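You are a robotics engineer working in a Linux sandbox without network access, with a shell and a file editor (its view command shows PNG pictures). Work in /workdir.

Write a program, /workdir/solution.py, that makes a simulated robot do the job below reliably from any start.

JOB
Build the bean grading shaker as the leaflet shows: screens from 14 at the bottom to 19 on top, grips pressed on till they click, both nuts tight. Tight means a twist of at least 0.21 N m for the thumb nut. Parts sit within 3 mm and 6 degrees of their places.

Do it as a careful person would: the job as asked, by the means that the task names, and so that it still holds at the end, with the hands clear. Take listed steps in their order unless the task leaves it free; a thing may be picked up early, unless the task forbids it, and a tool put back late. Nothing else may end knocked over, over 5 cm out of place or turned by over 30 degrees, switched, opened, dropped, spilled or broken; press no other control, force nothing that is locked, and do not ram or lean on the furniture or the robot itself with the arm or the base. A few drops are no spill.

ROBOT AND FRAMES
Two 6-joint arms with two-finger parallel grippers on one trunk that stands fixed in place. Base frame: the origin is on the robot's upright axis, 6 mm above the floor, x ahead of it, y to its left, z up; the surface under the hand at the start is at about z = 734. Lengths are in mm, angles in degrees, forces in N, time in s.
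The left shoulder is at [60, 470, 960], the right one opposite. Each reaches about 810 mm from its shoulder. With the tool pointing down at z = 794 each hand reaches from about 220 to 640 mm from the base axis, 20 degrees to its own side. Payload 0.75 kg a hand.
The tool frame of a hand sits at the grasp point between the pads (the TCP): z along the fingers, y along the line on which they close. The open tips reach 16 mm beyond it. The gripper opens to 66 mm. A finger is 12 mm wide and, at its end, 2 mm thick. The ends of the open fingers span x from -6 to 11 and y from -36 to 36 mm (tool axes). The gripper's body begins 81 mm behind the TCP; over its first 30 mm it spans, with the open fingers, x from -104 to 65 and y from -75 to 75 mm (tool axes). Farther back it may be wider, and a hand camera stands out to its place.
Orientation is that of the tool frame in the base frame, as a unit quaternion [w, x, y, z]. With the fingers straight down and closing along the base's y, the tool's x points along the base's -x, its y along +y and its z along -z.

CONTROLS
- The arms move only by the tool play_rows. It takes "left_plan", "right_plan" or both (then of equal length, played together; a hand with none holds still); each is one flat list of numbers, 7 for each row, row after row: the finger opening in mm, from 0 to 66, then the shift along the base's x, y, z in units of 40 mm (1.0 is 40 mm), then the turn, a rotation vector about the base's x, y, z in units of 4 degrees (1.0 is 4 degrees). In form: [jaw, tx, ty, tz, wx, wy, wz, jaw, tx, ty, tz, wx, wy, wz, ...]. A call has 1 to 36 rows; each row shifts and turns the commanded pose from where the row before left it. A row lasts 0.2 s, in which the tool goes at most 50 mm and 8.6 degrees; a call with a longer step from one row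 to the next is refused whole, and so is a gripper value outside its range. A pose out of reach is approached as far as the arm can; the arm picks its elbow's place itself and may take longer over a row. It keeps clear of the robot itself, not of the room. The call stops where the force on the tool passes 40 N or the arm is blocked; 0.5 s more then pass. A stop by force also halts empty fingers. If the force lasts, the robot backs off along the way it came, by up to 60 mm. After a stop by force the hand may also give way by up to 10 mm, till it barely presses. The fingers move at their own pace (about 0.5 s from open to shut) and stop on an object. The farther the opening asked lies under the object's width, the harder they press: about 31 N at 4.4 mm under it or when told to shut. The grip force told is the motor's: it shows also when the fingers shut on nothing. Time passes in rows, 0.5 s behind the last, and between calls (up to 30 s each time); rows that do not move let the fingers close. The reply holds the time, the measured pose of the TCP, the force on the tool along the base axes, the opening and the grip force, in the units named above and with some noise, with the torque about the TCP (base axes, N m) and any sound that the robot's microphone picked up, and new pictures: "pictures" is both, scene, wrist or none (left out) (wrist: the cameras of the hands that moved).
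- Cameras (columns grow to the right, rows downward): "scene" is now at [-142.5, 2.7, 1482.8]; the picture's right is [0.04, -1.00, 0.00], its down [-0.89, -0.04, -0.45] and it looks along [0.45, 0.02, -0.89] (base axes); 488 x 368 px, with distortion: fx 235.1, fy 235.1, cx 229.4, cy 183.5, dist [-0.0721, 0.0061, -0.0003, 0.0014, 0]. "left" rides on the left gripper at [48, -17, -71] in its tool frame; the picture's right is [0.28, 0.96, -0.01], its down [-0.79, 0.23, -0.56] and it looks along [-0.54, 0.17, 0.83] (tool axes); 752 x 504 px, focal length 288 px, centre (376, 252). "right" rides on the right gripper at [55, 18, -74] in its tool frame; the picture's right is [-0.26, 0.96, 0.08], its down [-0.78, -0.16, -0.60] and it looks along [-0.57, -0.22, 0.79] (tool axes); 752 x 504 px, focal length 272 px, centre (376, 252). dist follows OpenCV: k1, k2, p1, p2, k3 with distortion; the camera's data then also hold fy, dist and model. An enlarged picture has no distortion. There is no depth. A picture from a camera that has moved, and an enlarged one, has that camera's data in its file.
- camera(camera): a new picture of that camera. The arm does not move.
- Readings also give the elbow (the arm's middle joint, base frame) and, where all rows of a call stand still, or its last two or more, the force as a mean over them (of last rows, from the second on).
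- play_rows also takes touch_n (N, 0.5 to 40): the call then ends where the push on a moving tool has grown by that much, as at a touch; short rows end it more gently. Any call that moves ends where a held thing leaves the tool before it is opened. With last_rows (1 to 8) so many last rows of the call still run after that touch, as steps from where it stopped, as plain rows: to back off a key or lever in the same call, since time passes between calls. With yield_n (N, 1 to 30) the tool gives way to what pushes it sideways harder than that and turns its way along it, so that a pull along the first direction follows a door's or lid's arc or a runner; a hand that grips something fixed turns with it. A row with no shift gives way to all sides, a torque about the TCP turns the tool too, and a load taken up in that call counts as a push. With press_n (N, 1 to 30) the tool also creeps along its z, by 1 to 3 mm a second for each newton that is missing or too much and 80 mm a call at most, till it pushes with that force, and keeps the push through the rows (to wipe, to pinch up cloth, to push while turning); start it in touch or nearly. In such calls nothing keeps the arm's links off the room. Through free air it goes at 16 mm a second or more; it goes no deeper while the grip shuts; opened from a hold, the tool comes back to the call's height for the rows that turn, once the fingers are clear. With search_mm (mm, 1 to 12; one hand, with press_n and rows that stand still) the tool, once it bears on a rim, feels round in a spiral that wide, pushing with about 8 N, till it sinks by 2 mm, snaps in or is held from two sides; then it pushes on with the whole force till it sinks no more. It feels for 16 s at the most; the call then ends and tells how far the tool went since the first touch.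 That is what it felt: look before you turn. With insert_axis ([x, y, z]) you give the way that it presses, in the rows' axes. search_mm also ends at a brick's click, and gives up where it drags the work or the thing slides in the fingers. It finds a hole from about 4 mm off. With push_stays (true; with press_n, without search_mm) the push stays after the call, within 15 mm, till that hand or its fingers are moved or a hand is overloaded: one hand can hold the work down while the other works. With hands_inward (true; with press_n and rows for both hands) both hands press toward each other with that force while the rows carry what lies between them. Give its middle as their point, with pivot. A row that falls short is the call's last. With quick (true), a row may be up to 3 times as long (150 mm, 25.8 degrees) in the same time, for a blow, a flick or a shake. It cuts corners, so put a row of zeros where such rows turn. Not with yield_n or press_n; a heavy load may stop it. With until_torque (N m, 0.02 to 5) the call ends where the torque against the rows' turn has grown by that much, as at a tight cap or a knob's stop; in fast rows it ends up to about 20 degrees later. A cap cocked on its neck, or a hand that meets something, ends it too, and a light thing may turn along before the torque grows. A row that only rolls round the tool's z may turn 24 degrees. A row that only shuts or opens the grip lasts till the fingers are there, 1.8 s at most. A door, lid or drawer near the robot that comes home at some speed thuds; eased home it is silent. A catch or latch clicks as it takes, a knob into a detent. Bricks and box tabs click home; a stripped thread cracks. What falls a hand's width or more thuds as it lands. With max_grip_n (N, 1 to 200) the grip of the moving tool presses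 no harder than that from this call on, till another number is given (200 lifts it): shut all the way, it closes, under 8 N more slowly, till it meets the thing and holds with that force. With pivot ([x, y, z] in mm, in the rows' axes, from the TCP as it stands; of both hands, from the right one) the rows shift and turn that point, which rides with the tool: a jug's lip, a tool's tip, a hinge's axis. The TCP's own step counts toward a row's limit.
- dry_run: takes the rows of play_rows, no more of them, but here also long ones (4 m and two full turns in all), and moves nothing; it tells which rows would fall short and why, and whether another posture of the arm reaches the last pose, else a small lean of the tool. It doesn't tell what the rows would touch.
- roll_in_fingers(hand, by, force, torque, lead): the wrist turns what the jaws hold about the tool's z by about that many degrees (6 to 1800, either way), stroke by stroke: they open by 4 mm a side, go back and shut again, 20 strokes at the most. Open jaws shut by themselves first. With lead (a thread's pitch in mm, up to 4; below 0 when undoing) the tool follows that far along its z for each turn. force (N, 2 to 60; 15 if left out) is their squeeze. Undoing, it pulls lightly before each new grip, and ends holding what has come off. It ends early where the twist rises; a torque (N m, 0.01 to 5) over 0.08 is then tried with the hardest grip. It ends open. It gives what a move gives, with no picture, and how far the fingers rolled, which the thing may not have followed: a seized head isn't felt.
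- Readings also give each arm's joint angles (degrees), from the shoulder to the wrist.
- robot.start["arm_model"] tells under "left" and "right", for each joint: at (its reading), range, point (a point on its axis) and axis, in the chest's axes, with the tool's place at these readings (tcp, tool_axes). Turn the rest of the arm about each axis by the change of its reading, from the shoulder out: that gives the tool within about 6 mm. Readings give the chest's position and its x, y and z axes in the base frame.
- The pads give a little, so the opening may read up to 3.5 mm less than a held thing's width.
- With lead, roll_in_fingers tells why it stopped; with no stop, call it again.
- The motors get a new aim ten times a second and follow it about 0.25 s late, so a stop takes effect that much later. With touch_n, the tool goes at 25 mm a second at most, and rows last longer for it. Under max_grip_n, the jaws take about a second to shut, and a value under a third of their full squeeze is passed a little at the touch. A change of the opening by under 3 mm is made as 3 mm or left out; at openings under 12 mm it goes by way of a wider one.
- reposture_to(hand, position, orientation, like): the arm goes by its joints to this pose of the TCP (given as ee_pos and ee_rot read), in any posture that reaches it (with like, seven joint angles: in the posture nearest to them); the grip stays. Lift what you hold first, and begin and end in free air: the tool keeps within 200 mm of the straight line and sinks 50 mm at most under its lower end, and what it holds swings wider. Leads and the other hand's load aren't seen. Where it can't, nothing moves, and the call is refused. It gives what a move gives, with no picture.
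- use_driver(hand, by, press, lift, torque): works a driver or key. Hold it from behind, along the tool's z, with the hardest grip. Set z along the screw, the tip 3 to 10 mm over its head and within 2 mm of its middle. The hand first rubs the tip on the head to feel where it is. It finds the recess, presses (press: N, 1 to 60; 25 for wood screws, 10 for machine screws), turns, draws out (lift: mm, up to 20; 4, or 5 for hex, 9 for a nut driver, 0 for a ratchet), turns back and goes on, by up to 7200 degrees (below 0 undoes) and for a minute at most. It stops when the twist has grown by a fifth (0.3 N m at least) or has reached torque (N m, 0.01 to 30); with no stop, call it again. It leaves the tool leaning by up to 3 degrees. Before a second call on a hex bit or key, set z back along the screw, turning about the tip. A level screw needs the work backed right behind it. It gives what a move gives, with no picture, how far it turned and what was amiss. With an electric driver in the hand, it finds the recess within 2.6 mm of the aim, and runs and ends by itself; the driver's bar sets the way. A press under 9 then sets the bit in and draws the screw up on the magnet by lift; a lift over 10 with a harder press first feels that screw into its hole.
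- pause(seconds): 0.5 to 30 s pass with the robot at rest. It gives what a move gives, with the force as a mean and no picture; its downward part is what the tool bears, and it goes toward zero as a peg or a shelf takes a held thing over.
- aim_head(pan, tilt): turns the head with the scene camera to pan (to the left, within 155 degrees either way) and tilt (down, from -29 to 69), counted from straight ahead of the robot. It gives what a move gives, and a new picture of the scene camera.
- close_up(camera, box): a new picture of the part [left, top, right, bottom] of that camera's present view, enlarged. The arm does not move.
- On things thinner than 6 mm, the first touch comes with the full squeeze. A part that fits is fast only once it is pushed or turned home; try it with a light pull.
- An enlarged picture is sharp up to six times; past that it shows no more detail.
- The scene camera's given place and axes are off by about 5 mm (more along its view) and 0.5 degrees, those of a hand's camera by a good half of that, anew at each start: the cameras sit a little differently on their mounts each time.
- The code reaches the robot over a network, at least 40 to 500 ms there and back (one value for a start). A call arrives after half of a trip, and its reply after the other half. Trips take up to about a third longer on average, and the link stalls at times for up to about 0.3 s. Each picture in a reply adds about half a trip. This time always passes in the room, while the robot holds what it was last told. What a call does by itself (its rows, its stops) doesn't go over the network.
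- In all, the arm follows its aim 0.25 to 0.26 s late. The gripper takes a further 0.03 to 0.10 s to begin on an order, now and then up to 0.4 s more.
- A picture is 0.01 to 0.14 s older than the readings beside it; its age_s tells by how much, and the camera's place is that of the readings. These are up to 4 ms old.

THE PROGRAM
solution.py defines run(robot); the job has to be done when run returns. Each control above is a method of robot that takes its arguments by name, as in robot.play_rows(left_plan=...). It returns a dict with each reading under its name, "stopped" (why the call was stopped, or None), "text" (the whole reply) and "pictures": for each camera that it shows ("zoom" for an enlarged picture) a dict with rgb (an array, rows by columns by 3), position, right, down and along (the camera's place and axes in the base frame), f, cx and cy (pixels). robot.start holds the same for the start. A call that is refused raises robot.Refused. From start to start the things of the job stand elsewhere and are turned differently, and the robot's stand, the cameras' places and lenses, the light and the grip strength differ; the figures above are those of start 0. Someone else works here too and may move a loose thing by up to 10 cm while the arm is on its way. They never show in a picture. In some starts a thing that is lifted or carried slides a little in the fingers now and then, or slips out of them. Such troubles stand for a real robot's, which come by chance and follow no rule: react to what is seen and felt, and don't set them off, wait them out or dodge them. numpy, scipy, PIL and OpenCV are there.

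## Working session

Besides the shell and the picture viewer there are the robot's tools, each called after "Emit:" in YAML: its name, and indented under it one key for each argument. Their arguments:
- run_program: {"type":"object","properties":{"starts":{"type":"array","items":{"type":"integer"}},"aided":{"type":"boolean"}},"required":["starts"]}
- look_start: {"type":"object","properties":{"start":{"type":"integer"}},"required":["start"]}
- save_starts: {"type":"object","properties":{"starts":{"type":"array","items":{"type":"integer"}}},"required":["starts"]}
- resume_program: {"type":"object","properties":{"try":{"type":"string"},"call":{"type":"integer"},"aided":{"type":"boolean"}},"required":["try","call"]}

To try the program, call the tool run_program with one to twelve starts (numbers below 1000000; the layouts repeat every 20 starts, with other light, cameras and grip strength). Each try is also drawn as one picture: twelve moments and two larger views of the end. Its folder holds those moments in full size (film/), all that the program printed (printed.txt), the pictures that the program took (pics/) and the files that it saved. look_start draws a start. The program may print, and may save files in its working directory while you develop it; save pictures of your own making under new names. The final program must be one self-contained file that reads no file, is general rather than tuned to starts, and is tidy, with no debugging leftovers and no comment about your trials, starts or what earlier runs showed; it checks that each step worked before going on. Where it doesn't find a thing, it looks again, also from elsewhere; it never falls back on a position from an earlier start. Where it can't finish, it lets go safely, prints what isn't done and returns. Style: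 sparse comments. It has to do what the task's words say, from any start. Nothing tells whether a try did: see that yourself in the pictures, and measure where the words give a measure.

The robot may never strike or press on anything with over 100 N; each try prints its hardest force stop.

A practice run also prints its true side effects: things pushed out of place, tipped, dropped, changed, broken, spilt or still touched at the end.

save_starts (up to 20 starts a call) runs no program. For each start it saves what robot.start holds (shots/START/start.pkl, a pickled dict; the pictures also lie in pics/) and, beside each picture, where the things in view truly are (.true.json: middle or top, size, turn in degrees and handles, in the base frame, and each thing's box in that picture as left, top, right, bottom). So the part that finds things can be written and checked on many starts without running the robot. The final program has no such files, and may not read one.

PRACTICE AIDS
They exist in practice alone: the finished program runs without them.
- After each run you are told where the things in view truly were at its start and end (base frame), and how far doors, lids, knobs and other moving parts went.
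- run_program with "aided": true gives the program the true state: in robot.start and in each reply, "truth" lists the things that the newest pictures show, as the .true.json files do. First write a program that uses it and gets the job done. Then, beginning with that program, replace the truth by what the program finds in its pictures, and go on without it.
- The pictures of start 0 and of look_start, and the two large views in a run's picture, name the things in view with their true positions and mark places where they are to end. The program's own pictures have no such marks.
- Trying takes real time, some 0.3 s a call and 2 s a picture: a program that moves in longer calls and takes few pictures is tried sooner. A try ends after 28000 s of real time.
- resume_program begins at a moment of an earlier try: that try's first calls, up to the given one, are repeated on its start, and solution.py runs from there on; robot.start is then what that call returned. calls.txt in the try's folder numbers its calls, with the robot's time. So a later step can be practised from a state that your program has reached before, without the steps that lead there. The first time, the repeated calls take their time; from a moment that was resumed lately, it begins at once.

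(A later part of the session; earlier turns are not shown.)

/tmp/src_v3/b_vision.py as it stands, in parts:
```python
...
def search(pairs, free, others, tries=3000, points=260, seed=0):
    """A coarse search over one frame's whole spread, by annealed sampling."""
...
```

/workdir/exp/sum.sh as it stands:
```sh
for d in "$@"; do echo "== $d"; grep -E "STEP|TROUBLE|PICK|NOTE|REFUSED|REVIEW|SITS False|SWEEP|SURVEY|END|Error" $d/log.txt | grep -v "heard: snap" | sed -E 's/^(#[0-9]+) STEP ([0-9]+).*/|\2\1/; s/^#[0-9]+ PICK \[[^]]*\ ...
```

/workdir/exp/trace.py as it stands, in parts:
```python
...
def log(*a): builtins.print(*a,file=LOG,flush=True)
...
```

```bash
cd /workdir && sh exp/sum.sh runs/025_start*
```

```text
== runs/025_start23
#35 SURVEY 16 scale 1.0184 [6, 6] |0#35 l -80 l 44 #61 ['stopped in row 4 (left hand): the force on the tool passed its limit at 45 N (the readings are from after the stop); the commanded pose is now the measured one'] [5 #61 TROUBLE stopped in row 4 (left hand): the force on the tool passed its limit a <play<follow<settle<pick<bring #71 SITS False [] [531 545 764] yaw -127.0 tilt 84 l 48 #82 ['stopped in row 4 (left hand): the force on the tool passed its limit at 40 N (the readings are from after the stop); the commanded pose is now the measured one'] [5 #82 TROUBLE stopped in row 4 (left hand): the force on the tool passed its limit a <play<follow<settle<pick<bring #92 SITS False [] [531 545 764] yaw -127.0 tilt 84 l 48 #98 ['stopped in row 3 (left hand): the force on the tool passed its limit at 40 N (the readings are from after the stop); the commanded pose is now the measured one'] [5 #98 TROUBLE stopped in row 3 (left hand): the force on the tool passed its limit a <play<follow<settle<pick<bring #108 SITS False [] [531 545 764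] yaw -127.0 tilt 84 l 48 #117 ['stopped in row 4 (left hand): the force on the tool passed its limit at 40 N (the readings are from after the stop); the commanded pose is now the measured one'] [ #117 TROUBLE stopped in row 4 (left hand): the force on the tool passed its limit a <play<follow<settle<pick<bring #127 SITS False [] [531 545 764] yaw -127.0 tilt 84 l -48 |1#174 r 44 #178 TROUBLE the grip is not where it was <pick<bring<mount<run<run #187 SITS False [] [297 -271 764] yaw -56.0 tilt 84 #187 REVIEW gone ['grip'] new [('grip', '[267 -291 751]', 84)] base [0 0 0] r 72 r -40 |2#267 r 48 |3#320 l 48 |4#359 r -44 #406 SITS False SEAT [1.0 -1.1 3.3] [-1.8 3.3] [1.0] [426 21 843] yaw 145.0 tilt 4 r -44 |5#448 l -44 |6#490 r 44 |7#540 l 32 |8#576 r 48 |9#621 l -32 |10#660 l -32 |11#698 l 24 |12#737 r 32 |13#779 l -32 #824 ['heard: thud'] #825 ['heard: thud, thud, thud'] #825 SWEEP l 24 15 #830 TROUBLE the thumb nut is not on its rod <screw<mount<run<run<<module> #840 SITS False SEAT [0 -2.2 -14.1] [0.6 -0.2] [0.52] [435 89 1014] yaw 60.0 tilt 0 #840 REVIEW gone ['thumb nut'] new [] base [0.4 0.4 0] r 0 l 44 #896 SWEEP l 24 15 #1099 REVIEW gone [] new [] base [3.3 0.5 0] #1099 SWEEP l 24 14 #1303 REVIEW gone [] new [] base [2.4 0.7 0] #1303 SWEEP l 24 14 #1503 REVIEW gone [] new [] base [1.4 0.5 0] #1503 SWEEP l 24 14 #1616 REVIEW gone [] new [] base [1.1 0.1 0] |14#1616 #1641 TROUBLE the thumb nut was not found <loose<mount<run<run<<module> r -64 #1661 TROUBLE the thumb nut is not where it was <pick<bring<mount<run<run #1670 SITS False [] [425 -75 791] yaw 65.0 tilt 0 #1670 REVIEW gone ['thumb nut'] new [] base [0 0 0] r -64 #1687 TROUBLE the thumb nut is not where it was <pick<bring<mount<run<run #1696 SITS False [] [425 -75 791] yaw 65.0 tilt 0 #1696 REVIEW gone ['thumb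 nut'] new [] base [0 0 0] r -72 #1704 TROUBLE the thumb nut is not where it was <pick<bring<mount<run<run #1713 SITS False [] [425 -75 791] yaw 65.0 tilt 0 #1713 REVIEW gone ['thumb nut'] new [] base [0 0 0] r -64 #1727 TROUBLE the thumb nut is not where it was <pick<bring<mount<run<run #1736 SITS False [] [425 -75 791] yaw 65.0 tilt 0 #1736 REVIEW gone ['thumb nut'] new [] base [0 0 0] r -72 #1750 TROUBLE the thumb nut is not where it was <pick<bring<mount<run<run #1759 SITS False [] [425 -75 791] yaw 65.0 tilt 0 #1759 REVIEW gone ['thumb nut'] new [] base [0 0 0] r -72 #1766 TROUBLE the thumb nut is not where it was <pick<bring<mount<run<run #1775 SITS False [] [425 -75 791] yaw 65.0 tilt 0 #1775 REVIEW gone ['thumb nut'] new [] base [0 0 0] r -64 #1782 TROUBLE the thumb nut is not where it was <pick<bring<mount<run<run #1791 SITS False [] [425 -75 791] yaw 65.0 tilt 0 #1791 REVIEW gone ['thumb nut'] new [] base [0 0 0] #1791 TROUBLE the thumb nut could not be mounted: the thumb nut is not where it was <mount<run<run<<module><_run_code #1791 END 14 (t4167 w8929) 
== runs/025_start24
#35 SURVEY 16 scale 1.0338 [6, 6] |0#35 l -44 |1#109 r 60 #113 TROUBLE the grip is not where it was <pick<bring<mount<run<run #122 SITS False [] [364 -439 763] yaw -24.0 tilt 84 #122 REVIEW gone ['grip'] new [('grip', '[354 -458 751]', 84)] base [0.1 0 0] r -104 r 48 |2#192 r 0 |3#240 l 52 |4#280 r 0 |5#320 r 44 |6#357 r 0 |7#395 l 56 |8#434 r 0 |9#473 r -32 |10#508 r -24 |11#546 l 48 |12#590 r 16 |13#629 l 48 #698 SWEEP r 32 12 #941 REVIEW gone [] new [] base [-4.0 1.6 0] #941 SWEEP r 32 12 #995 ['stopped in row 22 (right hand): the held thing left the tool; the commanded pose is now the measured one'] [0.0, [428.8, -73.1, 1032.3]] #995 TROUBLE stopped in row 22 (right hand): the held thing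 left the tool; the comm <play<follow<stroke<screw<mount #1173 REVIEW gone [] new [] base [-8.7 5.5 0] #1173 SWEEP r 40 13 #1336 REVIEW gone [] new [] base [-2.2 0.9 0] |14#1336 r 16 #1366 SWEEP r 0 16 #1476 ['stopped in row 28 (right hand): the held thing left the tool; the commanded pose is now the measured one'] [0.0, [409.3, -189.9, 1042.1]] #1476 TROUBLE stopped in row 28 (right hand): the held thing left the tool; the comm <play<follow<stroke<screw<mount #1481 TROUBLE the thumb nut is not on its rod <screw<mount<run<run<<module> #1490 REVIEW gone [] new [] base [27.6 -23.5 0] #1490 SWEEP r 0 16 #1498 ['stopped in row 14 (right hand): the held thing left the tool; the commanded pose is now the measured one'] [0.0, [439.8, -217.9, 1045.1]] #1498 TROUBLE stopped in row 14 (right hand): the held thing left the tool; the comm <play<follow<stroke<screw<mount #1502 TROUBLE the thumb nut is not on its rod <screw<mount<run<run<<module> #1511 REVIEW gone [] new [] base [1.7 1.3 0] #1511 SWEEP r 0 16 #1519 ['stopped in row 30 (right hand): the held thing left the tool; the commanded pose is now the measured one'] [0.0, [442.8, -215.8, 1042.5]] #1519 TROUBLE stopped in row 30 (right hand): the held thing left the tool; the comm <play<follow<stroke<screw<mount #1524 TROUBLE the thumb nut is not on its rod <screw<mount<run<run<<module> #1533 REVIEW gone [] new [] base [39.9 -32.1 0] #1533 SWEEP r 0 16 #1540 ['stopped in row 14 (right hand): the held thing left the tool; the commanded pose is now the measured one'] [0.0, [471.6, -247.0, 1044.5]] #1540 TROUBLE stopped in row 14 (right hand): the held thing left the tool; the comm <play<follow<stroke<screw<mount #1553 ['stopped in row 16 (right hand): the held thing left the tool; the commanded pose is now the measured one'] [0.0,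 [470.7, -247.8, 1045.8]] #1553 TROUBLE stopped in row 16 (right hand): the held thing left the tool; the comm <play<follow<stroke<screw<mount #1567 ['stopped in row 11 (right hand): the held thing left the tool; the commanded pose is now the measured one'] [0.0, [472.4, -254.8, 1053.3]] #1567 TROUBLE stopped in row 11 (right hand): the held thing left the tool; the comm <play<follow<stroke<screw<mount #1594 ['stopped in row 12 (right hand): the held thing left the tool; the commanded pose is now the measured one'] [0.0, [473.2, -254.7, 1052.3]] #1594 TROUBLE stopped in row 12 (right hand): the held thing left the tool; the comm <play<follow<stroke<screw<mount #1623 ['stopped in row 10 (right hand): the held thing left the tool; the commanded pose is now the measured one'] [0.0, [473.1, -255.2, 1053.1]] #1623 TROUBLE stopped in row 10 (right hand): the held thing left the tool; the comm <play<follow<stroke<screw<mount #1650 TROUBLE the thumb nut is not on its rod <screw<mount<run<run<<module> #1659 REVIEW gone [] new [] base [38.7 -33.0 0] #1659 SWEEP r 0 16 #1669 ['stopped in row 32 (right hand): the held thing left the tool; the commanded pose is now the measured one'] [0.0, [510.4, -286.9, 1042.0]] #1669 TROUBLE stopped in row 32 (right hand): the held thing left the tool; the comm <play<follow<stroke<screw<mount #1673 TROUBLE the thumb nut is not on its rod <screw<mount<run<run<<module> #1682 REVIEW gone [] new [] base [33.0 -47.4 0] #1682 SWEEP r 0 16 #1697 TROUBLE the thumb nut is not on its rod <screw<mount<run<run<<module> #1706 REVIEW gone [] new [] base [13.6 -48.2 0] #1706 SWEEP r 0 16 #1723 TROUBLE the thumb nut is not on its rod <screw<mount<run<run<<module> #1732 REVIEW gone [] new [] base [8.2 -40.4 0] #1732 SWEEP r 0 16 #1773 ['stopped in row 29 (right hand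): the held thing left the tool; the commanded pose is now the measured one'] [0.0, [526.3, -383.8, 1040.6]] #1773 TROUBLE stopped in row 29 (right hand): the held thing left the tool; the comm <play<follow<stroke<screw<mount #1778 TROUBLE the thumb nut is not on its rod <screw<mount<run<run<<module> #1787 REVIEW gone [] new [] base [-36.8 10.4 0] #1787 TROUBLE the thumb nut could not be mounted: the thumb nut is not on its rod <mount<run<run<<module><_run_code #1787 END 15 (t3504 w8766) 
== runs/025_start25
#35 SURVEY 16 scale 0.9598 [6, 6] |0#35 l -44 |1#86 r 56 |2#130 r 44 |3#170 l 44 |4#211 r -40 |5#249 l -40 |6#289 r -32 |7#334 l 32 |8#370 r -40 |9#412 l -32 |10#450 r -40 |11#491 l 32 |12#530 r 24 |13#569 l 32 #600 SWEEP l 32 13 #844 REVIEW gone [] new [] base [3.4 2.4 0] #844 SWEEP l 32 13 #1070 REVIEW gone [] new [] base [1.8 0.8 0] #1070 SWEEP l 32 13 #1237 REVIEW gone [] new [] base [1.5 0.8 0] |14#1237 r -32 #1275 ['heard: thud'] #1276 ['heard: thud'] #1276 SWEEP r 24 13 #1282 TROUBLE the thumb nut is not on its rod <screw<mount<run<run<<module> #1292 SITS False SEAT [0.1 0.8 2.9] [0.2 0.2] [0.53] [440 -67 981] yaw -121.0 tilt 0 #1292 REVIEW gone ['thumb nut'] new [] base [3.4 -0.5 0] #1315 TROUBLE the thumb nut was not found <loose<mount<run<run<<module> r -72 #1332 TROUBLE the thumb nut is not where it was <pick<bring<mount<run<run #1341 SITS False [] [435 -100 771] yaw -68.0 tilt 0 #1341 REVIEW gone ['thumb nut'] new [] base [0 0 0] r 80 #1350 TROUBLE the thumb nut is not where it was <pick<bring<mount<run<run #1360 SITS False [] [435 -100 771] yaw -68.0 tilt 0 #1360 REVIEW gone ['thumb nut'] new [] base [0 0 0] r -80 #1373 TROUBLE the thumb nut is not where it was <pick<bring<mount<run<run #1382 SITS False [] [435 -100 771] yaw -68.0 tilt 0 #1382 REVIEW gone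 ['thumb nut'] new [] base [0 0 0] r -96 #1395 TROUBLE the thumb nut is not where it was <pick<bring<mount<run<run #1404 SITS False [] [435 -100 771] yaw -68.0 tilt 0 #1404 REVIEW gone ['thumb nut'] new [] base [0 0 0] r 64 #1412 TROUBLE the thumb nut is not where it was <pick<bring<mount<run<run #1422 SITS False [] [435 -100 771] yaw -68.0 tilt 0 #1422 REVIEW gone ['thumb nut'] new [] base [0 0 0] r 72 #1431 TROUBLE the thumb nut is not where it was <pick<bring<mount<run<run #1441 SITS False [] [435 -100 771] yaw -68.0 tilt 0 #1441 REVIEW gone ['thumb nut'] new [] base [0 0 0] #1441 TROUBLE the thumb nut could not be mounted: the thumb nut is not where it was <mount<run<run<<module><_run_code #1441 END 14 (t3419 w11630) 
== runs/025_start28
#35 SURVEY 16 scale 0.9826 [6, 6] |0#35 l -44 #39 TROUBLE the grip is not where it was <pick<bring<mount<run<run #48 SITS False [] [428 427 761] yaw -116.0 tilt 0 #48 REVIEW gone ['grip'] new [('grip', '[341 358 750]', 84)] base [0.4 0 0] l 64 |1#94 r -88 r 48 |2#157 r 48 |3#196 l -40 |4#233 r -44 |5#271 l -44 |6#309 r 52 |7#351 l 40 |8#386 r 52 |9#428 l -40 |10#465 l 44 |11#504 l -32 |12#551 r 32 |13#589 l -32 #616 TROUBLE a pose is out of reach <follow<insert<bring<mount<run #618 SWEEP l 40 14 #829 REVIEW gone [] new [] base [3.4 1.5 0] |14#829 r 40 #860 SWEEP r 32 11 #1015 REVIEW gone [] new [] base [3.8 -3.3 0] #1015 END 15 (t1897 w4813) 
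== runs/025_start29
#37 SURVEY 16 scale 0.9885 [6, 7] |0#37 l 56 |1#80 r -88 r -40 |2#182 r -40 #188 TROUBLE the catch pan is not where it was <pick<bring<mount<run<run #197 SITS False [] [324 228 756] yaw -81.0 tilt 0 #197 REVIEW gone ['catch pan'] new [('catch pan', '[314 235 738]', 0)] base [0.1 1.0 0] l 52 |3#237 l 56 |4#276 r -40 |5#314 l 56 |6#354 r 40 |7#394 l 56 |8#484 r 32 |9#521 r 32 |10#559 r 44 |11#648 l 44 #696 TROUBLE a pose is out of reach <follow<settle<insert<bring<mount #698 TROUBLE the buffer cannot be laid down there <lay_down<withdraw<get_clear<mount<run #698 TROUBLE the buffer cannot be laid down there <lay_down<withdraw<get_clear<mount<run #698 TROUBLE the buffer cannot be laid down there <lay_down<withdraw<get_clear<mount<run #698 TROUBLE the buffer cannot be laid down there <lay_down<withdraw<get_clear<mount<run #698 TROUBLE the buffer cannot be laid down there <lay_down<withdraw<get_clear<mount<run #698 TROUBLE the buffer cannot be laid down there <lay_down<withdraw<get_clear<mount<run #698 TROUBLE the buffer cannot be laid down there <lay_down<withdraw<get_clear<mount<run #698 TROUBLE the buffer cannot be laid down there <lay_down<withdraw<get_clear<mount<run #698 TROUBLE the buffer cannot be laid down there <lay_down<withdraw<get_clear<mount<run #698 TROUBLE the buffer cannot be laid down there <lay_down<withdraw<get_clear<mount<run #698 TROUBLE the buffer cannot be laid down there <lay_down<withdraw<get_clear<mount<run #698 TROUBLE the buffer cannot be laid down there <lay_down<withdraw<get_clear<mount<run #698 TROUBLE the buffer cannot be laid down there <lay_down<withdraw<get_clear<mount<run #698 TROUBLE the buffer cannot be laid down there <lay_down<withdraw<get_clear<mount<run #698 TROUBLE the buffer cannot be laid down there <lay_down<withdraw<get_clear<mount<run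 #698 TROUBLE the buffer cannot be laid down there <lay_down<withdraw<get_clear<mount<run #698 TROUBLE the buffer cannot be laid down there <lay_down<withdraw<get_clear<mount<run #698 TROUBLE the buffer cannot be laid down there <lay_down<withdraw<get_clear<mount<run #698 TROUBLE the buffer cannot be laid down there <lay_down<withdraw<get_clear<mount<run #698 TROUBLE the buffer cannot be laid down there <lay_down<withdraw<get_clear<mount<run #698 TROUBLE the buffer cannot be laid down there <lay_down<withdraw<get_clear<mount<run #698 TROUBLE the buffer cannot be laid down there <lay_down<withdraw<get_clear<mount<run #698 TROUBLE the buffer cannot be laid down there <lay_down<withdraw<get_clear<mount<run #698 TROUBLE the buffer cannot be laid down there <lay_down<withdraw<get_clear<mount<run #698 TROUBLE the buffer cannot be laid down there <lay_down<withdraw<get_clear<mount<run #698 TROUBLE the buffer cannot be laid down there <lay_down<withdraw<get_clear<mount<run #698 TROUBLE the buffer cannot be laid down there <lay_down<withdraw<get_clear<mount<run #698 TROUBLE the buffer cannot be laid down there <lay_down<withdraw<get_clear<mount<run #698 TROUBLE the buffer cannot be laid down there <lay_down<withdraw<get_clear<mount<run #698 TROUBLE the buffer cannot be laid down there <lay_down<withdraw<get_clear<mount<run #698 TROUBLE the buffer cannot be laid down there <lay_down<withdraw<get_clear<mount<run #698 TROUBLE the buffer cannot be laid down there <lay_down<withdraw<get_clear<mount<run #698 TROUBLE the buffer cannot be laid down there <lay_down<withdraw<get_clear<mount<run #698 TROUBLE the buffer cannot be laid down there <lay_do< truncated 28143 characters >id down there <lay_down<withdraw<get_clear<run<run #706 TROUBLE the buffer cannot be laid down there <lay_down<withdraw<get_clear<run<run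 #706 TROUBLE the buffer cannot be laid down there <lay_down<withdraw<get_clear<run<run #706 TROUBLE the buffer cannot be laid down there <lay_down<withdraw<get_clear<run<run #706 TROUBLE the buffer cannot be laid down there <lay_down<withdraw<get_clear<run<run #706 TROUBLE the buffer cannot be laid down there <lay_down<withdraw<get_clear<run<run #706 TROUBLE the buffer cannot be laid down there <lay_down<withdraw<get_clear<run<run #706 TROUBLE the buffer cannot be laid down there <lay_down<withdraw<get_clear<run<run #706 TROUBLE the buffer cannot be laid down there <lay_down<withdraw<get_clear<run<run #706 TROUBLE the buffer cannot be laid down there <lay_down<withdraw<get_clear<run<run #706 TROUBLE the buffer cannot be laid down there <lay_down<withdraw<get_clear<run<run #706 TROUBLE the buffer cannot be laid down there <lay_down<withdraw<get_clear<run<run #706 TROUBLE the buffer cannot be laid down there <lay_down<withdraw<get_clear<run<run #706 TROUBLE the buffer cannot be laid down there <lay_down<withdraw<get_clear<run<run #706 TROUBLE the buffer cannot be laid down there <lay_down<withdraw<get_clear<run<run #706 TROUBLE the buffer cannot be laid down there <lay_down<withdraw<get_clear<run<run #706 TROUBLE the buffer cannot be laid down there <lay_down<withdraw<get_clear<run<run #706 TROUBLE the buffer cannot be laid down there <lay_down<withdraw<get_clear<run<run #706 TROUBLE the buffer cannot be laid down there <lay_down<withdraw<get_clear<run<run #706 TROUBLE the buffer cannot be laid down there <lay_down<withdraw<get_clear<run<run #706 TROUBLE the buffer cannot be laid down there <lay_down<withdraw<get_clear<run<run #706 TROUBLE the buffer cannot be laid down there <lay_down<withdraw<get_clear<run<run #706 TROUBLE the buffer cannot be laid down there <lay_down<withdraw<get_clear<run<run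 #706 TROUBLE the buffer cannot be laid down there <lay_down<withdraw<get_clear<run<run #706 TROUBLE the buffer cannot be laid down there <lay_down<withdraw<get_clear<run<run #706 TROUBLE the buffer cannot be laid down there <lay_down<withdraw<get_clear<run<run #706 TROUBLE the buffer cannot be laid down there <lay_down<withdraw<get_clear<run<run #706 TROUBLE the buffer cannot be laid down there <lay_down<withdraw<get_clear<run<run #706 TROUBLE the buffer cannot be laid down there <lay_down<withdraw<get_clear<run<run #706 TROUBLE the buffer cannot be laid down there <lay_down<withdraw<get_clear<run<run #706 TROUBLE the buffer cannot be laid down there <lay_down<withdraw<get_clear<run<run #706 TROUBLE the buffer cannot be laid down there <lay_down<withdraw<get_clear<run<run #706 TROUBLE the buffer cannot be laid down there <lay_down<withdraw<get_clear<run<run #706 TROUBLE the buffer cannot be laid down there <lay_down<withdraw<get_clear<run<run #706 TROUBLE the buffer cannot be laid down there <lay_down<withdraw<get_clear<run<run #706 TROUBLE the buffer cannot be laid down there <lay_down<withdraw<get_clear<run<run #706 TROUBLE the buffer cannot be laid down there <lay_down<withdraw<get_clear<run<run #706 TROUBLE the buffer cannot be laid down there <lay_down<withdraw<get_clear<run<run #706 TROUBLE the buffer cannot be laid down there <lay_down<withdraw<get_clear<run<run #706 TROUBLE the buffer cannot be laid down there <lay_down<withdraw<get_clear<run<run #706 TROUBLE the buffer cannot be laid down there <lay_down<withdraw<get_clear<run<run #706 TROUBLE the buffer cannot be laid down there <lay_down<withdraw<get_clear<run<run #706 TROUBLE the buffer cannot be laid down there <lay_down<withdraw<get_clear<run<run #706 TROUBLE the buffer cannot be laid down there <lay_down<withdraw<get_clear<run<run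 #706 TROUBLE the buffer cannot be laid down there <lay_down<withdraw<get_clear<run<run #706 TROUBLE the buffer cannot be laid down there <lay_down<withdraw<get_clear<run<run #706 TROUBLE the buffer cannot be laid down there <lay_down<withdraw<get_clear<run<run #706 TROUBLE the buffer cannot be laid down there <lay_down<withdraw<get_clear<run<run #706 TROUBLE the buffer cannot be laid down there <lay_down<withdraw<get_clear<run<run #708 TROUBLE the buffer cannot be laid down there <lay_down<withdraw<get_clear<run<run #708 TROUBLE the buffer cannot be laid down there <lay_down<withdraw<get_clear<run<run #708 TROUBLE the buffer cannot be laid down there <lay_down<withdraw<get_clear<run<run #708 TROUBLE the buffer cannot be laid down there <lay_down<withdraw<get_clear<run<run #708 TROUBLE the buffer cannot be laid down there <lay_down<withdraw<get_clear<run<run #708 TROUBLE the buffer cannot be laid down there <lay_down<withdraw<get_clear<run<run #708 TROUBLE the buffer cannot be laid down there <lay_down<withdraw<get_clear<run<run #708 TROUBLE the buffer cannot be laid down there <lay_down<withdraw<get_clear<run<run #708 TROUBLE the buffer cannot be laid down there <lay_down<withdraw<get_clear<run<run #708 TROUBLE the buffer cannot be laid down there <lay_down<withdraw<get_clear<run<run #708 TROUBLE the buffer cannot be laid down there <lay_down<withdraw<get_clear<run<run #708 TROUBLE the buffer cannot be laid down there <lay_down<withdraw<get_clear<run<run #708 TROUBLE the buffer cannot be laid down there <lay_down<withdraw<get_clear<run<run #708 TROUBLE the buffer cannot be laid down there <lay_down<withdraw<get_clear<run<run #708 TROUBLE the buffer cannot be laid down there <lay_down<withdraw<get_clear<run<run #708 TROUBLE the buffer cannot be laid down there <lay_down<withdraw<get_clear<run<run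 #708 TROUBLE the buffer cannot be laid down there <lay_down<withdraw<get_clear<run<run #708 TROUBLE the buffer cannot be laid down there <lay_down<withdraw<get_clear<run<run #708 TROUBLE the buffer cannot be laid down there <lay_down<withdraw<get_clear<run<run #708 TROUBLE the buffer cannot be laid down there <lay_down<withdraw<get_clear<run<run #708 TROUBLE the buffer cannot be laid down there <lay_down<withdraw<get_clear<run<run #708 TROUBLE the buffer cannot be laid down there <lay_down<withdraw<get_clear<run<run #708 TROUBLE the buffer cannot be laid down there <lay_down<withdraw<get_clear<run<run #708 TROUBLE the buffer cannot be laid down there <lay_down<withdraw<get_clear<run<run #708 TROUBLE the buffer cannot be laid down there <lay_down<withdraw<get_clear<run<run #708 TROUBLE the buffer cannot be laid down there <lay_down<withdraw<get_clear<run<run #708 TROUBLE the buffer cannot be laid down there <lay_down<withdraw<get_clear<run<run #708 TROUBLE the buffer cannot be laid down there <lay_down<withdraw<get_clear<run<run #708 TROUBLE the buffer cannot be laid down there <lay_down<withdraw<get_clear<run<run #708 TROUBLE the buffer cannot be laid down there <lay_down<withdraw<get_clear<run<run #708 TROUBLE the buffer cannot be laid down there <lay_down<withdraw<get_clear<run<run #708 TROUBLE the buffer cannot be laid down there <lay_down<withdraw<get_clear<run<run #708 TROUBLE the buffer cannot be laid down there <lay_down<withdraw<get_clear<run<run #708 TROUBLE the buffer cannot be laid down there <lay_down<withdraw<get_clear<run<run #708 TROUBLE the buffer cannot be laid down there <lay_down<withdraw<get_clear<run<run #708 TROUBLE the buffer cannot be laid down there <lay_down<withdraw<get_clear<run<run #708 TROUBLE the buffer cannot be laid down there <lay_down<withdraw<get_clear<run<run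 #708 TROUBLE the buffer cannot be laid down there <lay_down<withdraw<get_clear<run<run #708 TROUBLE the buffer cannot be laid down there <lay_down<withdraw<get_clear<run<run #708 TROUBLE the buffer cannot be laid down there <lay_down<withdraw<get_clear<run<run #708 TROUBLE the buffer cannot be laid down there <lay_down<withdraw<get_clear<run<run #708 TROUBLE the buffer cannot be laid down there <lay_down<withdraw<get_clear<run<run #708 TROUBLE the buffer cannot be laid down there <lay_down<withdraw<get_clear<run<run #708 TROUBLE the buffer cannot be laid down there <lay_down<withdraw<get_clear<run<run #708 TROUBLE the buffer cannot be laid down there <lay_down<withdraw<get_clear<run<run #708 TROUBLE the buffer cannot be laid down there <lay_down<withdraw<get_clear<run<run #708 TROUBLE the buffer cannot be laid down there <lay_down<withdraw<get_clear<run<run #708 TROUBLE the buffer cannot be laid down there <lay_down<withdraw<get_clear<run<run #708 TROUBLE the buffer cannot be laid down there <lay_down<withdraw<get_clear<run<run #708 TROUBLE the buffer cannot be laid down there <lay_down<withdraw<get_clear<run<run #708 TROUBLE the buffer cannot be laid down there <lay_down<withdraw<get_clear<run<run #708 TROUBLE the buffer cannot be laid down there <lay_down<withdraw<get_clear<run<run #708 TROUBLE the buffer cannot be laid down there <lay_down<withdraw<get_clear<run<run #708 TROUBLE the buffer cannot be laid down there <lay_down<withdraw<get_clear<run<run #708 TROUBLE the buffer cannot be laid down there <lay_down<withdraw<get_clear<run<run #708 TROUBLE the buffer cannot be laid down there <lay_down<withdraw<get_clear<run<run #708 TROUBLE the buffer cannot be laid down there <lay_down<withdraw<get_clear<run<run #708 TROUBLE the buffer cannot be laid down there <lay_down<withdraw<get_clear<run<run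 #708 TROUBLE the buffer cannot be laid down there <lay_down<withdraw<get_clear<run<run #708 TROUBLE the buffer cannot be laid down there <lay_down<withdraw<get_clear<run<run #708 TROUBLE the buffer cannot be laid down there <lay_down<withdraw<get_clear<run<run #708 TROUBLE the buffer cannot be laid down there <lay_down<withdraw<get_clear<run<run #708 TROUBLE the buffer cannot be laid down there <lay_down<withdraw<get_clear<run<run #708 TROUBLE the buffer cannot be laid down there <lay_down<withdraw<get_clear<run<run #708 TROUBLE the buffer cannot be laid down there <lay_down<withdraw<get_clear<run<run #708 TROUBLE the buffer cannot be laid down there <lay_down<withdraw<get_clear<run<run #708 TROUBLE the buffer cannot be laid down there <lay_down<withdraw<get_clear<run<run #708 TROUBLE the buffer cannot be laid down there <lay_down<withdraw<get_clear<run<run #708 TROUBLE the buffer cannot be laid down there <lay_down<withdraw<get_clear<run<run #708 TROUBLE the buffer cannot be laid down there <lay_down<withdraw<get_clear<run<run #708 TROUBLE the buffer cannot be laid down there <lay_down<withdraw<get_clear<run<run #708 TROUBLE the buffer cannot be laid down there <lay_down<withdraw<get_clear<run<run #708 TROUBLE the buffer cannot be laid down there <lay_down<withdraw<get_clear<run<run #708 TROUBLE the buffer cannot be laid down there <lay_down<withdraw<get_clear<run<run #708 TROUBLE the buffer cannot be laid down there <lay_down<withdraw<get_clear<run<run #708 TROUBLE the buffer cannot be laid down there <lay_down<withdraw<get_clear<run<run #708 TROUBLE the buffer cannot be laid down there <lay_down<withdraw<get_clear<run<run #708 TROUBLE the buffer cannot be laid down there <lay_down<withdraw<get_clear<run<run #708 TROUBLE the buffer cannot be laid down there <lay_down<withdraw<get_clear<run<run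 #708 TROUBLE the buffer cannot be laid down there <lay_down<withdraw<get_clear<run<run #709 TROUBLE the hands could not be brought clear <get_clear<run<run<<module><_run_code #709 END 11 (t1274 w1468) 
== runs/025_start30
#35 SURVEY 16 scale 0.9599 [6, 6] |0#35 l -44 |1#80 r -40 |2#136 r 48 |3#172 l 0 |4#211 r -44 |5#252 l -40 |6#293 r 48 |7#331 l 16 |8#368 r 56 |9#408 l 24 |10#446 r -16 r 44 |11#509 l -32 |12#548 r 32 |13#599 l -32 #631 SWEEP l 24 16 |14#806 r 40 #847 SWEEP r 40 13 #1089 REVIEW gone [] new [] base [19.2 -16.8 0] #1089 SWEEP r 32 13 #1183 REVIEW gone [] new [] base [2.9 -3.4 0] #1183 END 15 (t2553 w6344) 
== runs/025_start31
#35 SURVEY 16 scale 0.9661 [6, 6] |0#35 l -56 |1#84 r -104 r 48 |2#151 r 44 |3#201 l -32 r 44 |4#262 r 0 |5#298 r 60 |6#338 r 32 |7#376 l 0 r 16 |8#435 r 0 |9#475 r 8 |10#516 r 8 |11#553 l 48 |12#595 r -8 |13#635 l -16 r -32 #688 SWEEP r 16 14 #812 ['stopped in row 20 (right hand): the held thing left the tool; the commanded pose is now the measured one'] [0.0, [423.6, -64.6, 1018.4]] #812 TROUBLE stopped in row 20 (right hand): the held thing left the tool; the comm <play<follow<stroke<screw<mount #832 ['stopped in row 20 (right hand): the held thing left the tool; the commanded pose is now the measured one'] [0.0, [428.3, -57.4, 1020.0]] #832 TROUBLE stopped in row 20 (right hand): the held thing left the tool; the comm <play<follow<stroke<screw<mount #854 ['stopped in row 20 (right hand): the held thing left the tool; the commanded pose is now the measured one'] [0.0, [436.4, -55.6, 1021.9]] #854 TROUBLE stopped in row 20 (right hand): the held thing left the tool; the comm <play<follow<stroke<screw<mount #861 TROUBLE the thumb nut is not between the fingers <screw<mount<run<run<<module> #870 REVIEW gone [] new [] base [-31.4 51.9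 0] #870 SWEEP r 32 13 #877 ['stopped in row 23 (right hand): the held thing left the tool; the commanded pose is now the measured one'] [0.0, [427.3, -30.8, 1012.9]] #877 TROUBLE stopped in row 23 (right hand): the held thing left the tool; the comm <play<follow<stroke<screw<mount #931 ['stopped in row 20 (right hand): the held thing left the tool; the commanded pose is now the measured one'] [0.0, [431.6, -21.8, 1011.6]] #931 TROUBLE stopped in row 20 (right hand): the held thing left the tool; the comm <play<follow<stroke<screw<mount #939 TROUBLE the thumb nut is not on its rod <screw<mount<run<run<<module> #948 REVIEW gone [] new [] base [52.3 15.9 0] #948 SWEEP r 40 9 #1246 REVIEW gone [] new [] base [-0.8 1.9 0] #1246 SWEEP r 40 9 #1535 REVIEW gone [] new [] base [-0.5 1.5 0] #1535 SWEEP r 40 9 #1820 REVIEW gone [] new [] base [-0.6 1.4 0] #1820 SWEEP r 40 9 #2128 REVIEW gone [] new [] base [-7.3 12.8 0] #2128 SWEEP l 48 11 #2381 REVIEW gone [] new [] base [1.2 0.3 0] #2381 SWEEP l 48 11 #2643 REVIEW gone [] new [] base [1.6 0.2 0] #2643 TROUBLE the thumb nut could not be mounted: the thumb nut is not on its rod <mount<run<run<<module><_run_code #2643 END 14 (t6788 w25549) 
== runs/025_start35
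#37 SURVEY 16 scale 0.9820 [7, 6] |0#37 l 56 |1#80 r 60 |2#124 l 48 |3#166 l 0 |4#204 r -44 |5#241 l -40 |6#279 r 48 |7#319 l 0 |8#355 r 56 |9#393 l -16 #397 TROUBLE the lid is not where it was <pick<bring<mount<run<run #406 SITS False [] [305 346 755] yaw -110.0 tilt 0 #406 REVIEW gone ['lid'] new [('lid', '[294 348 738]', 0)] base [1.2 0.2 0] l 24 |10#444 r 48 |11#480 l 16 |12#519 r 40 |13#560 l 16 #591 SWEEP l 0 16 #773 REVIEW gone [] new [] base [-1.8 1.6 0] |14#773 r -40 #839 ['heard: thud'] #840 SWEEP l 32 11 #850 TROUBLE the thumb nut is not between the fingers <screw<mount<run<run<<module> #860 SITS False SEAT [-0.2 -1.8 -12.7] [-0.1 0.5] [0.66] [435 21 996] yaw 101.0 tilt 0 #860 REVIEW gone ['thumb nut'] new [('thumb nut', '[267 40 738]', 0)] base [-2.1 -0.7 0] r 40 #922 SWEEP l 32 11 #1152 REVIEW gone [] new [] base [-9.0 -4.6 0] #1152 END 15 (t2029 w3968) 
```

```bash
cd /workdir && sed -i 's/| cut -c1-170 | tr/| cut -c1-120 | uniq | head -70 | tr/' exp/sum.sh; cat > exp/nut.py <<'E'
import sys,re
d=sys.argv[1]; lo=int(sys.argv[2]); hi=int(sys.argv[3])
row=''
for l in open(d+'/log.txt'):
    m=re.match(r'#(\d+) (.*)',l)
    if not m or not lo<=int(m[1])<=hi: continue
    n,t=int(m[1]),m[2].strip()
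    if t.startswith('see'):
        s=re.search(r'see (\S+) .*base (\[.*?\]) SEAT (\[.*?\]) (\[.*?\]) ?(.*)',t)
        row+=f' see{s[1]} b{s[2]} h{s[3].split()[2][:-1]} T{s[5]}' if s else ' see'
    elif t.startswith('shut'): row+=' w'+t.split()[1]
    elif t.startswith('stroke'):
        print(n,row,'|',t[7:24]); row=''
    elif t.startswith(('SWEEP','STEP','SITS','REVIEW')): print(n,t[:90])
E
python3 exp/nut.py runs/025_start25 595 900
```

```text
600 SWEEP l 32 13
611  see0.91 b[0.4 0] h6.4 T[446 55 1003] yaw 38.0 tilt 5 see0.99 b[-0.5 -0.1] h6.2 T[446 55 1002] yaw -10.0 tilt 0 see0.96 b[-0.3 -0.1] h5.5 T[446 55 1002] yaw -10.0 tilt 0 w24.8 | 12 0.05 stopped i
618  see0.96 b[0 0.2] h5.5 T[446 55 1002] yaw -83.0 tilt 0 w24.5 | 12 0.05
626  see0.93 b[0.1 0.2] h5.0 T[446 56 1001] yaw 156.0 tilt 0 w24.5 | 12 0.05 stopped i
633  see0.93 b[0 0.1] h4.6 T[446 56 1001] yaw 82.0 tilt 0 w24.8 | 12 0.05 stopped i
641  see0.98 b[0.1 0] h4.2 T[446 56 1001] yaw -30.0 tilt 0 w24.5 | 12 0.05 stopped i
647  see0.92 b[0.1 -0.1] h3.9 T[446 56 1000] yaw -129.0 tilt 0 w24.8 | 12 0.05
654  see0.96 b[0.1 0] h3.5 T[446 56 1000] yaw 112.0 tilt 0 w24.8 | 12 0.05
659  see0.94 b[0 0.2] h3.2 T[446 56 1000] yaw -7.0 tilt 0 w24.8 | 12 0.05
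666  see0.97 b[-0.2 -0.1] h2.7 T[446 56 999] yaw -126.0 tilt 0 w24.7 | 12 0.05
675  see0.96 b[0.5 0] h2.4 T[446 56 999] yaw 115.0 tilt 0 w24.7 | 12 0.05
682  see0.82 b[-0.1 0.3] h2.1 T[446 57 998] yaw -3.0 tilt 0 w24.5 | 12 0.05
688  see0.81 b[0.1 0.3] h1.7 T[446 57 998] yaw -121.0 tilt 0 w24.5 | 12 0.05
695  see0.92 b[-0.2 -0.4] h1.2 T[446 57 998] yaw 121.0 tilt 0 w24.3 | 12 0.05
701  see0.98 b[0.3 0.1] h0.7 T[446 57 997] yaw 2.0 tilt 0 w24.3 | 12 0.05
707  see0.98 b[-0.1 0] h0.3 T[446 58 997] yaw -117.0 tilt 0 w24.3 | 12 0.05 stopped i
712  see0.93 b[0.3 0] h0 T[446 58 997] yaw -176.0 tilt 0 w24.3 | 3 0.21
720  see0.99 b[-0.1 0] h0.1 T[446 58 997] yaw 154.0 tilt 0 w24.3 | 12 0.05 stopped i
725  see0.99 b[0.1 -0.3] h-0.3 T[446 58 996] yaw 50.0 tilt 0 w24.8 | 3 0.21
731  see0.99 b[-0.1 -0.1] h-0.4 T[446 58 996] yaw 22.0 tilt 0 w24.8 | 12 0.05
738  see0.99 b[0.2 0.1] h-0.4 T[447 58 996] yaw -16.0 tilt 0 w24.8 | 12 0.05
743  see1.00 b[0.2 0] h-0.4 T[447 58 996] yaw -17.0 tilt 0 w24.7 | 12 0.05
748  see0.99 b[-0.1 0] h-0.4 T[447 58 996] yaw -17.0 tilt 0 w24.7 | 12 0.05
753  see0.97 b[0.1 0] h-0.4 T[448 58 996] yaw -18.0 tilt 0 w24.7 | 12 0.05
760  see0.99 b[-0.2 -0.1] h-0.4 T[448 58 996] yaw -19.0 tilt 0 w24.5 | 12 0.05
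767  see0.98 b[0.2 0.3] h-0.4 T[449 58 996] yaw -20.0 tilt 0 w24.7 | 12 0.05
773  see0.97 b[0 0.2] h-0.5 T[449 58 996] yaw -21.0 tilt 0 w24.5 | 12 0.05
778  see0.94 b[0.1 0.2] h-0.4 T[449 58 996] yaw -22.0 tilt 0 w24.5 | 12 0.05
787  see0.98 b[-0.1 -0.4] h-0.5 T[449 58 996] yaw -22.0 tilt 0 w24.5 | 12 0.05
793  see0.94 b[0 0.2] h-0.5 T[449 58 996] yaw -23.0 tilt 0 w24.5 | 12 0.05
798  see0.94 b[0 0.1] h-0.5 T[449 58 996] yaw -23.0 tilt 0 w24.5 | 12 0.05
803  see0.94 b[0 -0.1] h-0.4 T[449 58 996] yaw -24.0 tilt 0 w24.5 | 12 0.05
808  see0.99 b[0 -0.1] h-0.5 T[449 58 996] yaw -24.0 tilt 0 w24.3 | 12 0.05
817  see0.99 b[0 0] h-0.6 T[449 58 996] yaw -25.0 tilt 0 w24.3 | 12 0.05 stopped i
824  see0.99 b[0 0] h-0.4 T[449 58 996] yaw -26.0 tilt 0 w24.3 | 3 0.21
829  see0.99 b[0 0.1] h-0.5 T[449 58 996] yaw -26.0 tilt 0 w24.3 | 12 0.05
836  see0.99 b[0 -0.2] h-0.4 T[449 58 996] yaw -26.0 tilt 0 w24.3 | 12 0.05 stopped i
844 REVIEW gone [] new [] base [3.4 2.4 0]
844 SWEEP l 32 13
855  see0.98 b[0.1 -0.2] h-0.1 T[449 58 996] yaw -26.0 tilt 0 see0.98 b[-0.1 -0.1] h-0.3 T[449 58 996] yaw -26.0 tilt 0 w24.3 | 12 0.05
861  see0.97 b[-0.2 -0.1] h-0.4 T[449 58 996] yaw -26.0 tilt 0 w24.3 | 12 0.05
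868  see0.99 b[0.1 0.1] h-0.3 T[449 58 996] yaw -27.0 tilt 0 w24.3 | 12 0.05
873  see0.99 b[0 -0.1] h-0.4 T[449 58 996] yaw -27.0 tilt 0 w24.3 | 12 0.05
880  see0.99 b[0.1 0.1] h-0.4 T[449 58 996] yaw -28.0 tilt 0 w24.3 | 12 0.05
886  see0.95 b[-0.1 0] h-0.4 T[449 58 996] yaw -28.0 tilt 0 w24.3 | 12 0.05
893  see1.00 b[0.2 0] h-0.4 T[450 58 996] yaw -28.0 tilt 0 w24.3 | 12 0.05
898  see0.99 b[0 -0.1] h-0.5 T[450 58 996] yaw -29.0 tilt 0 w24.5 | 12 0.05
```

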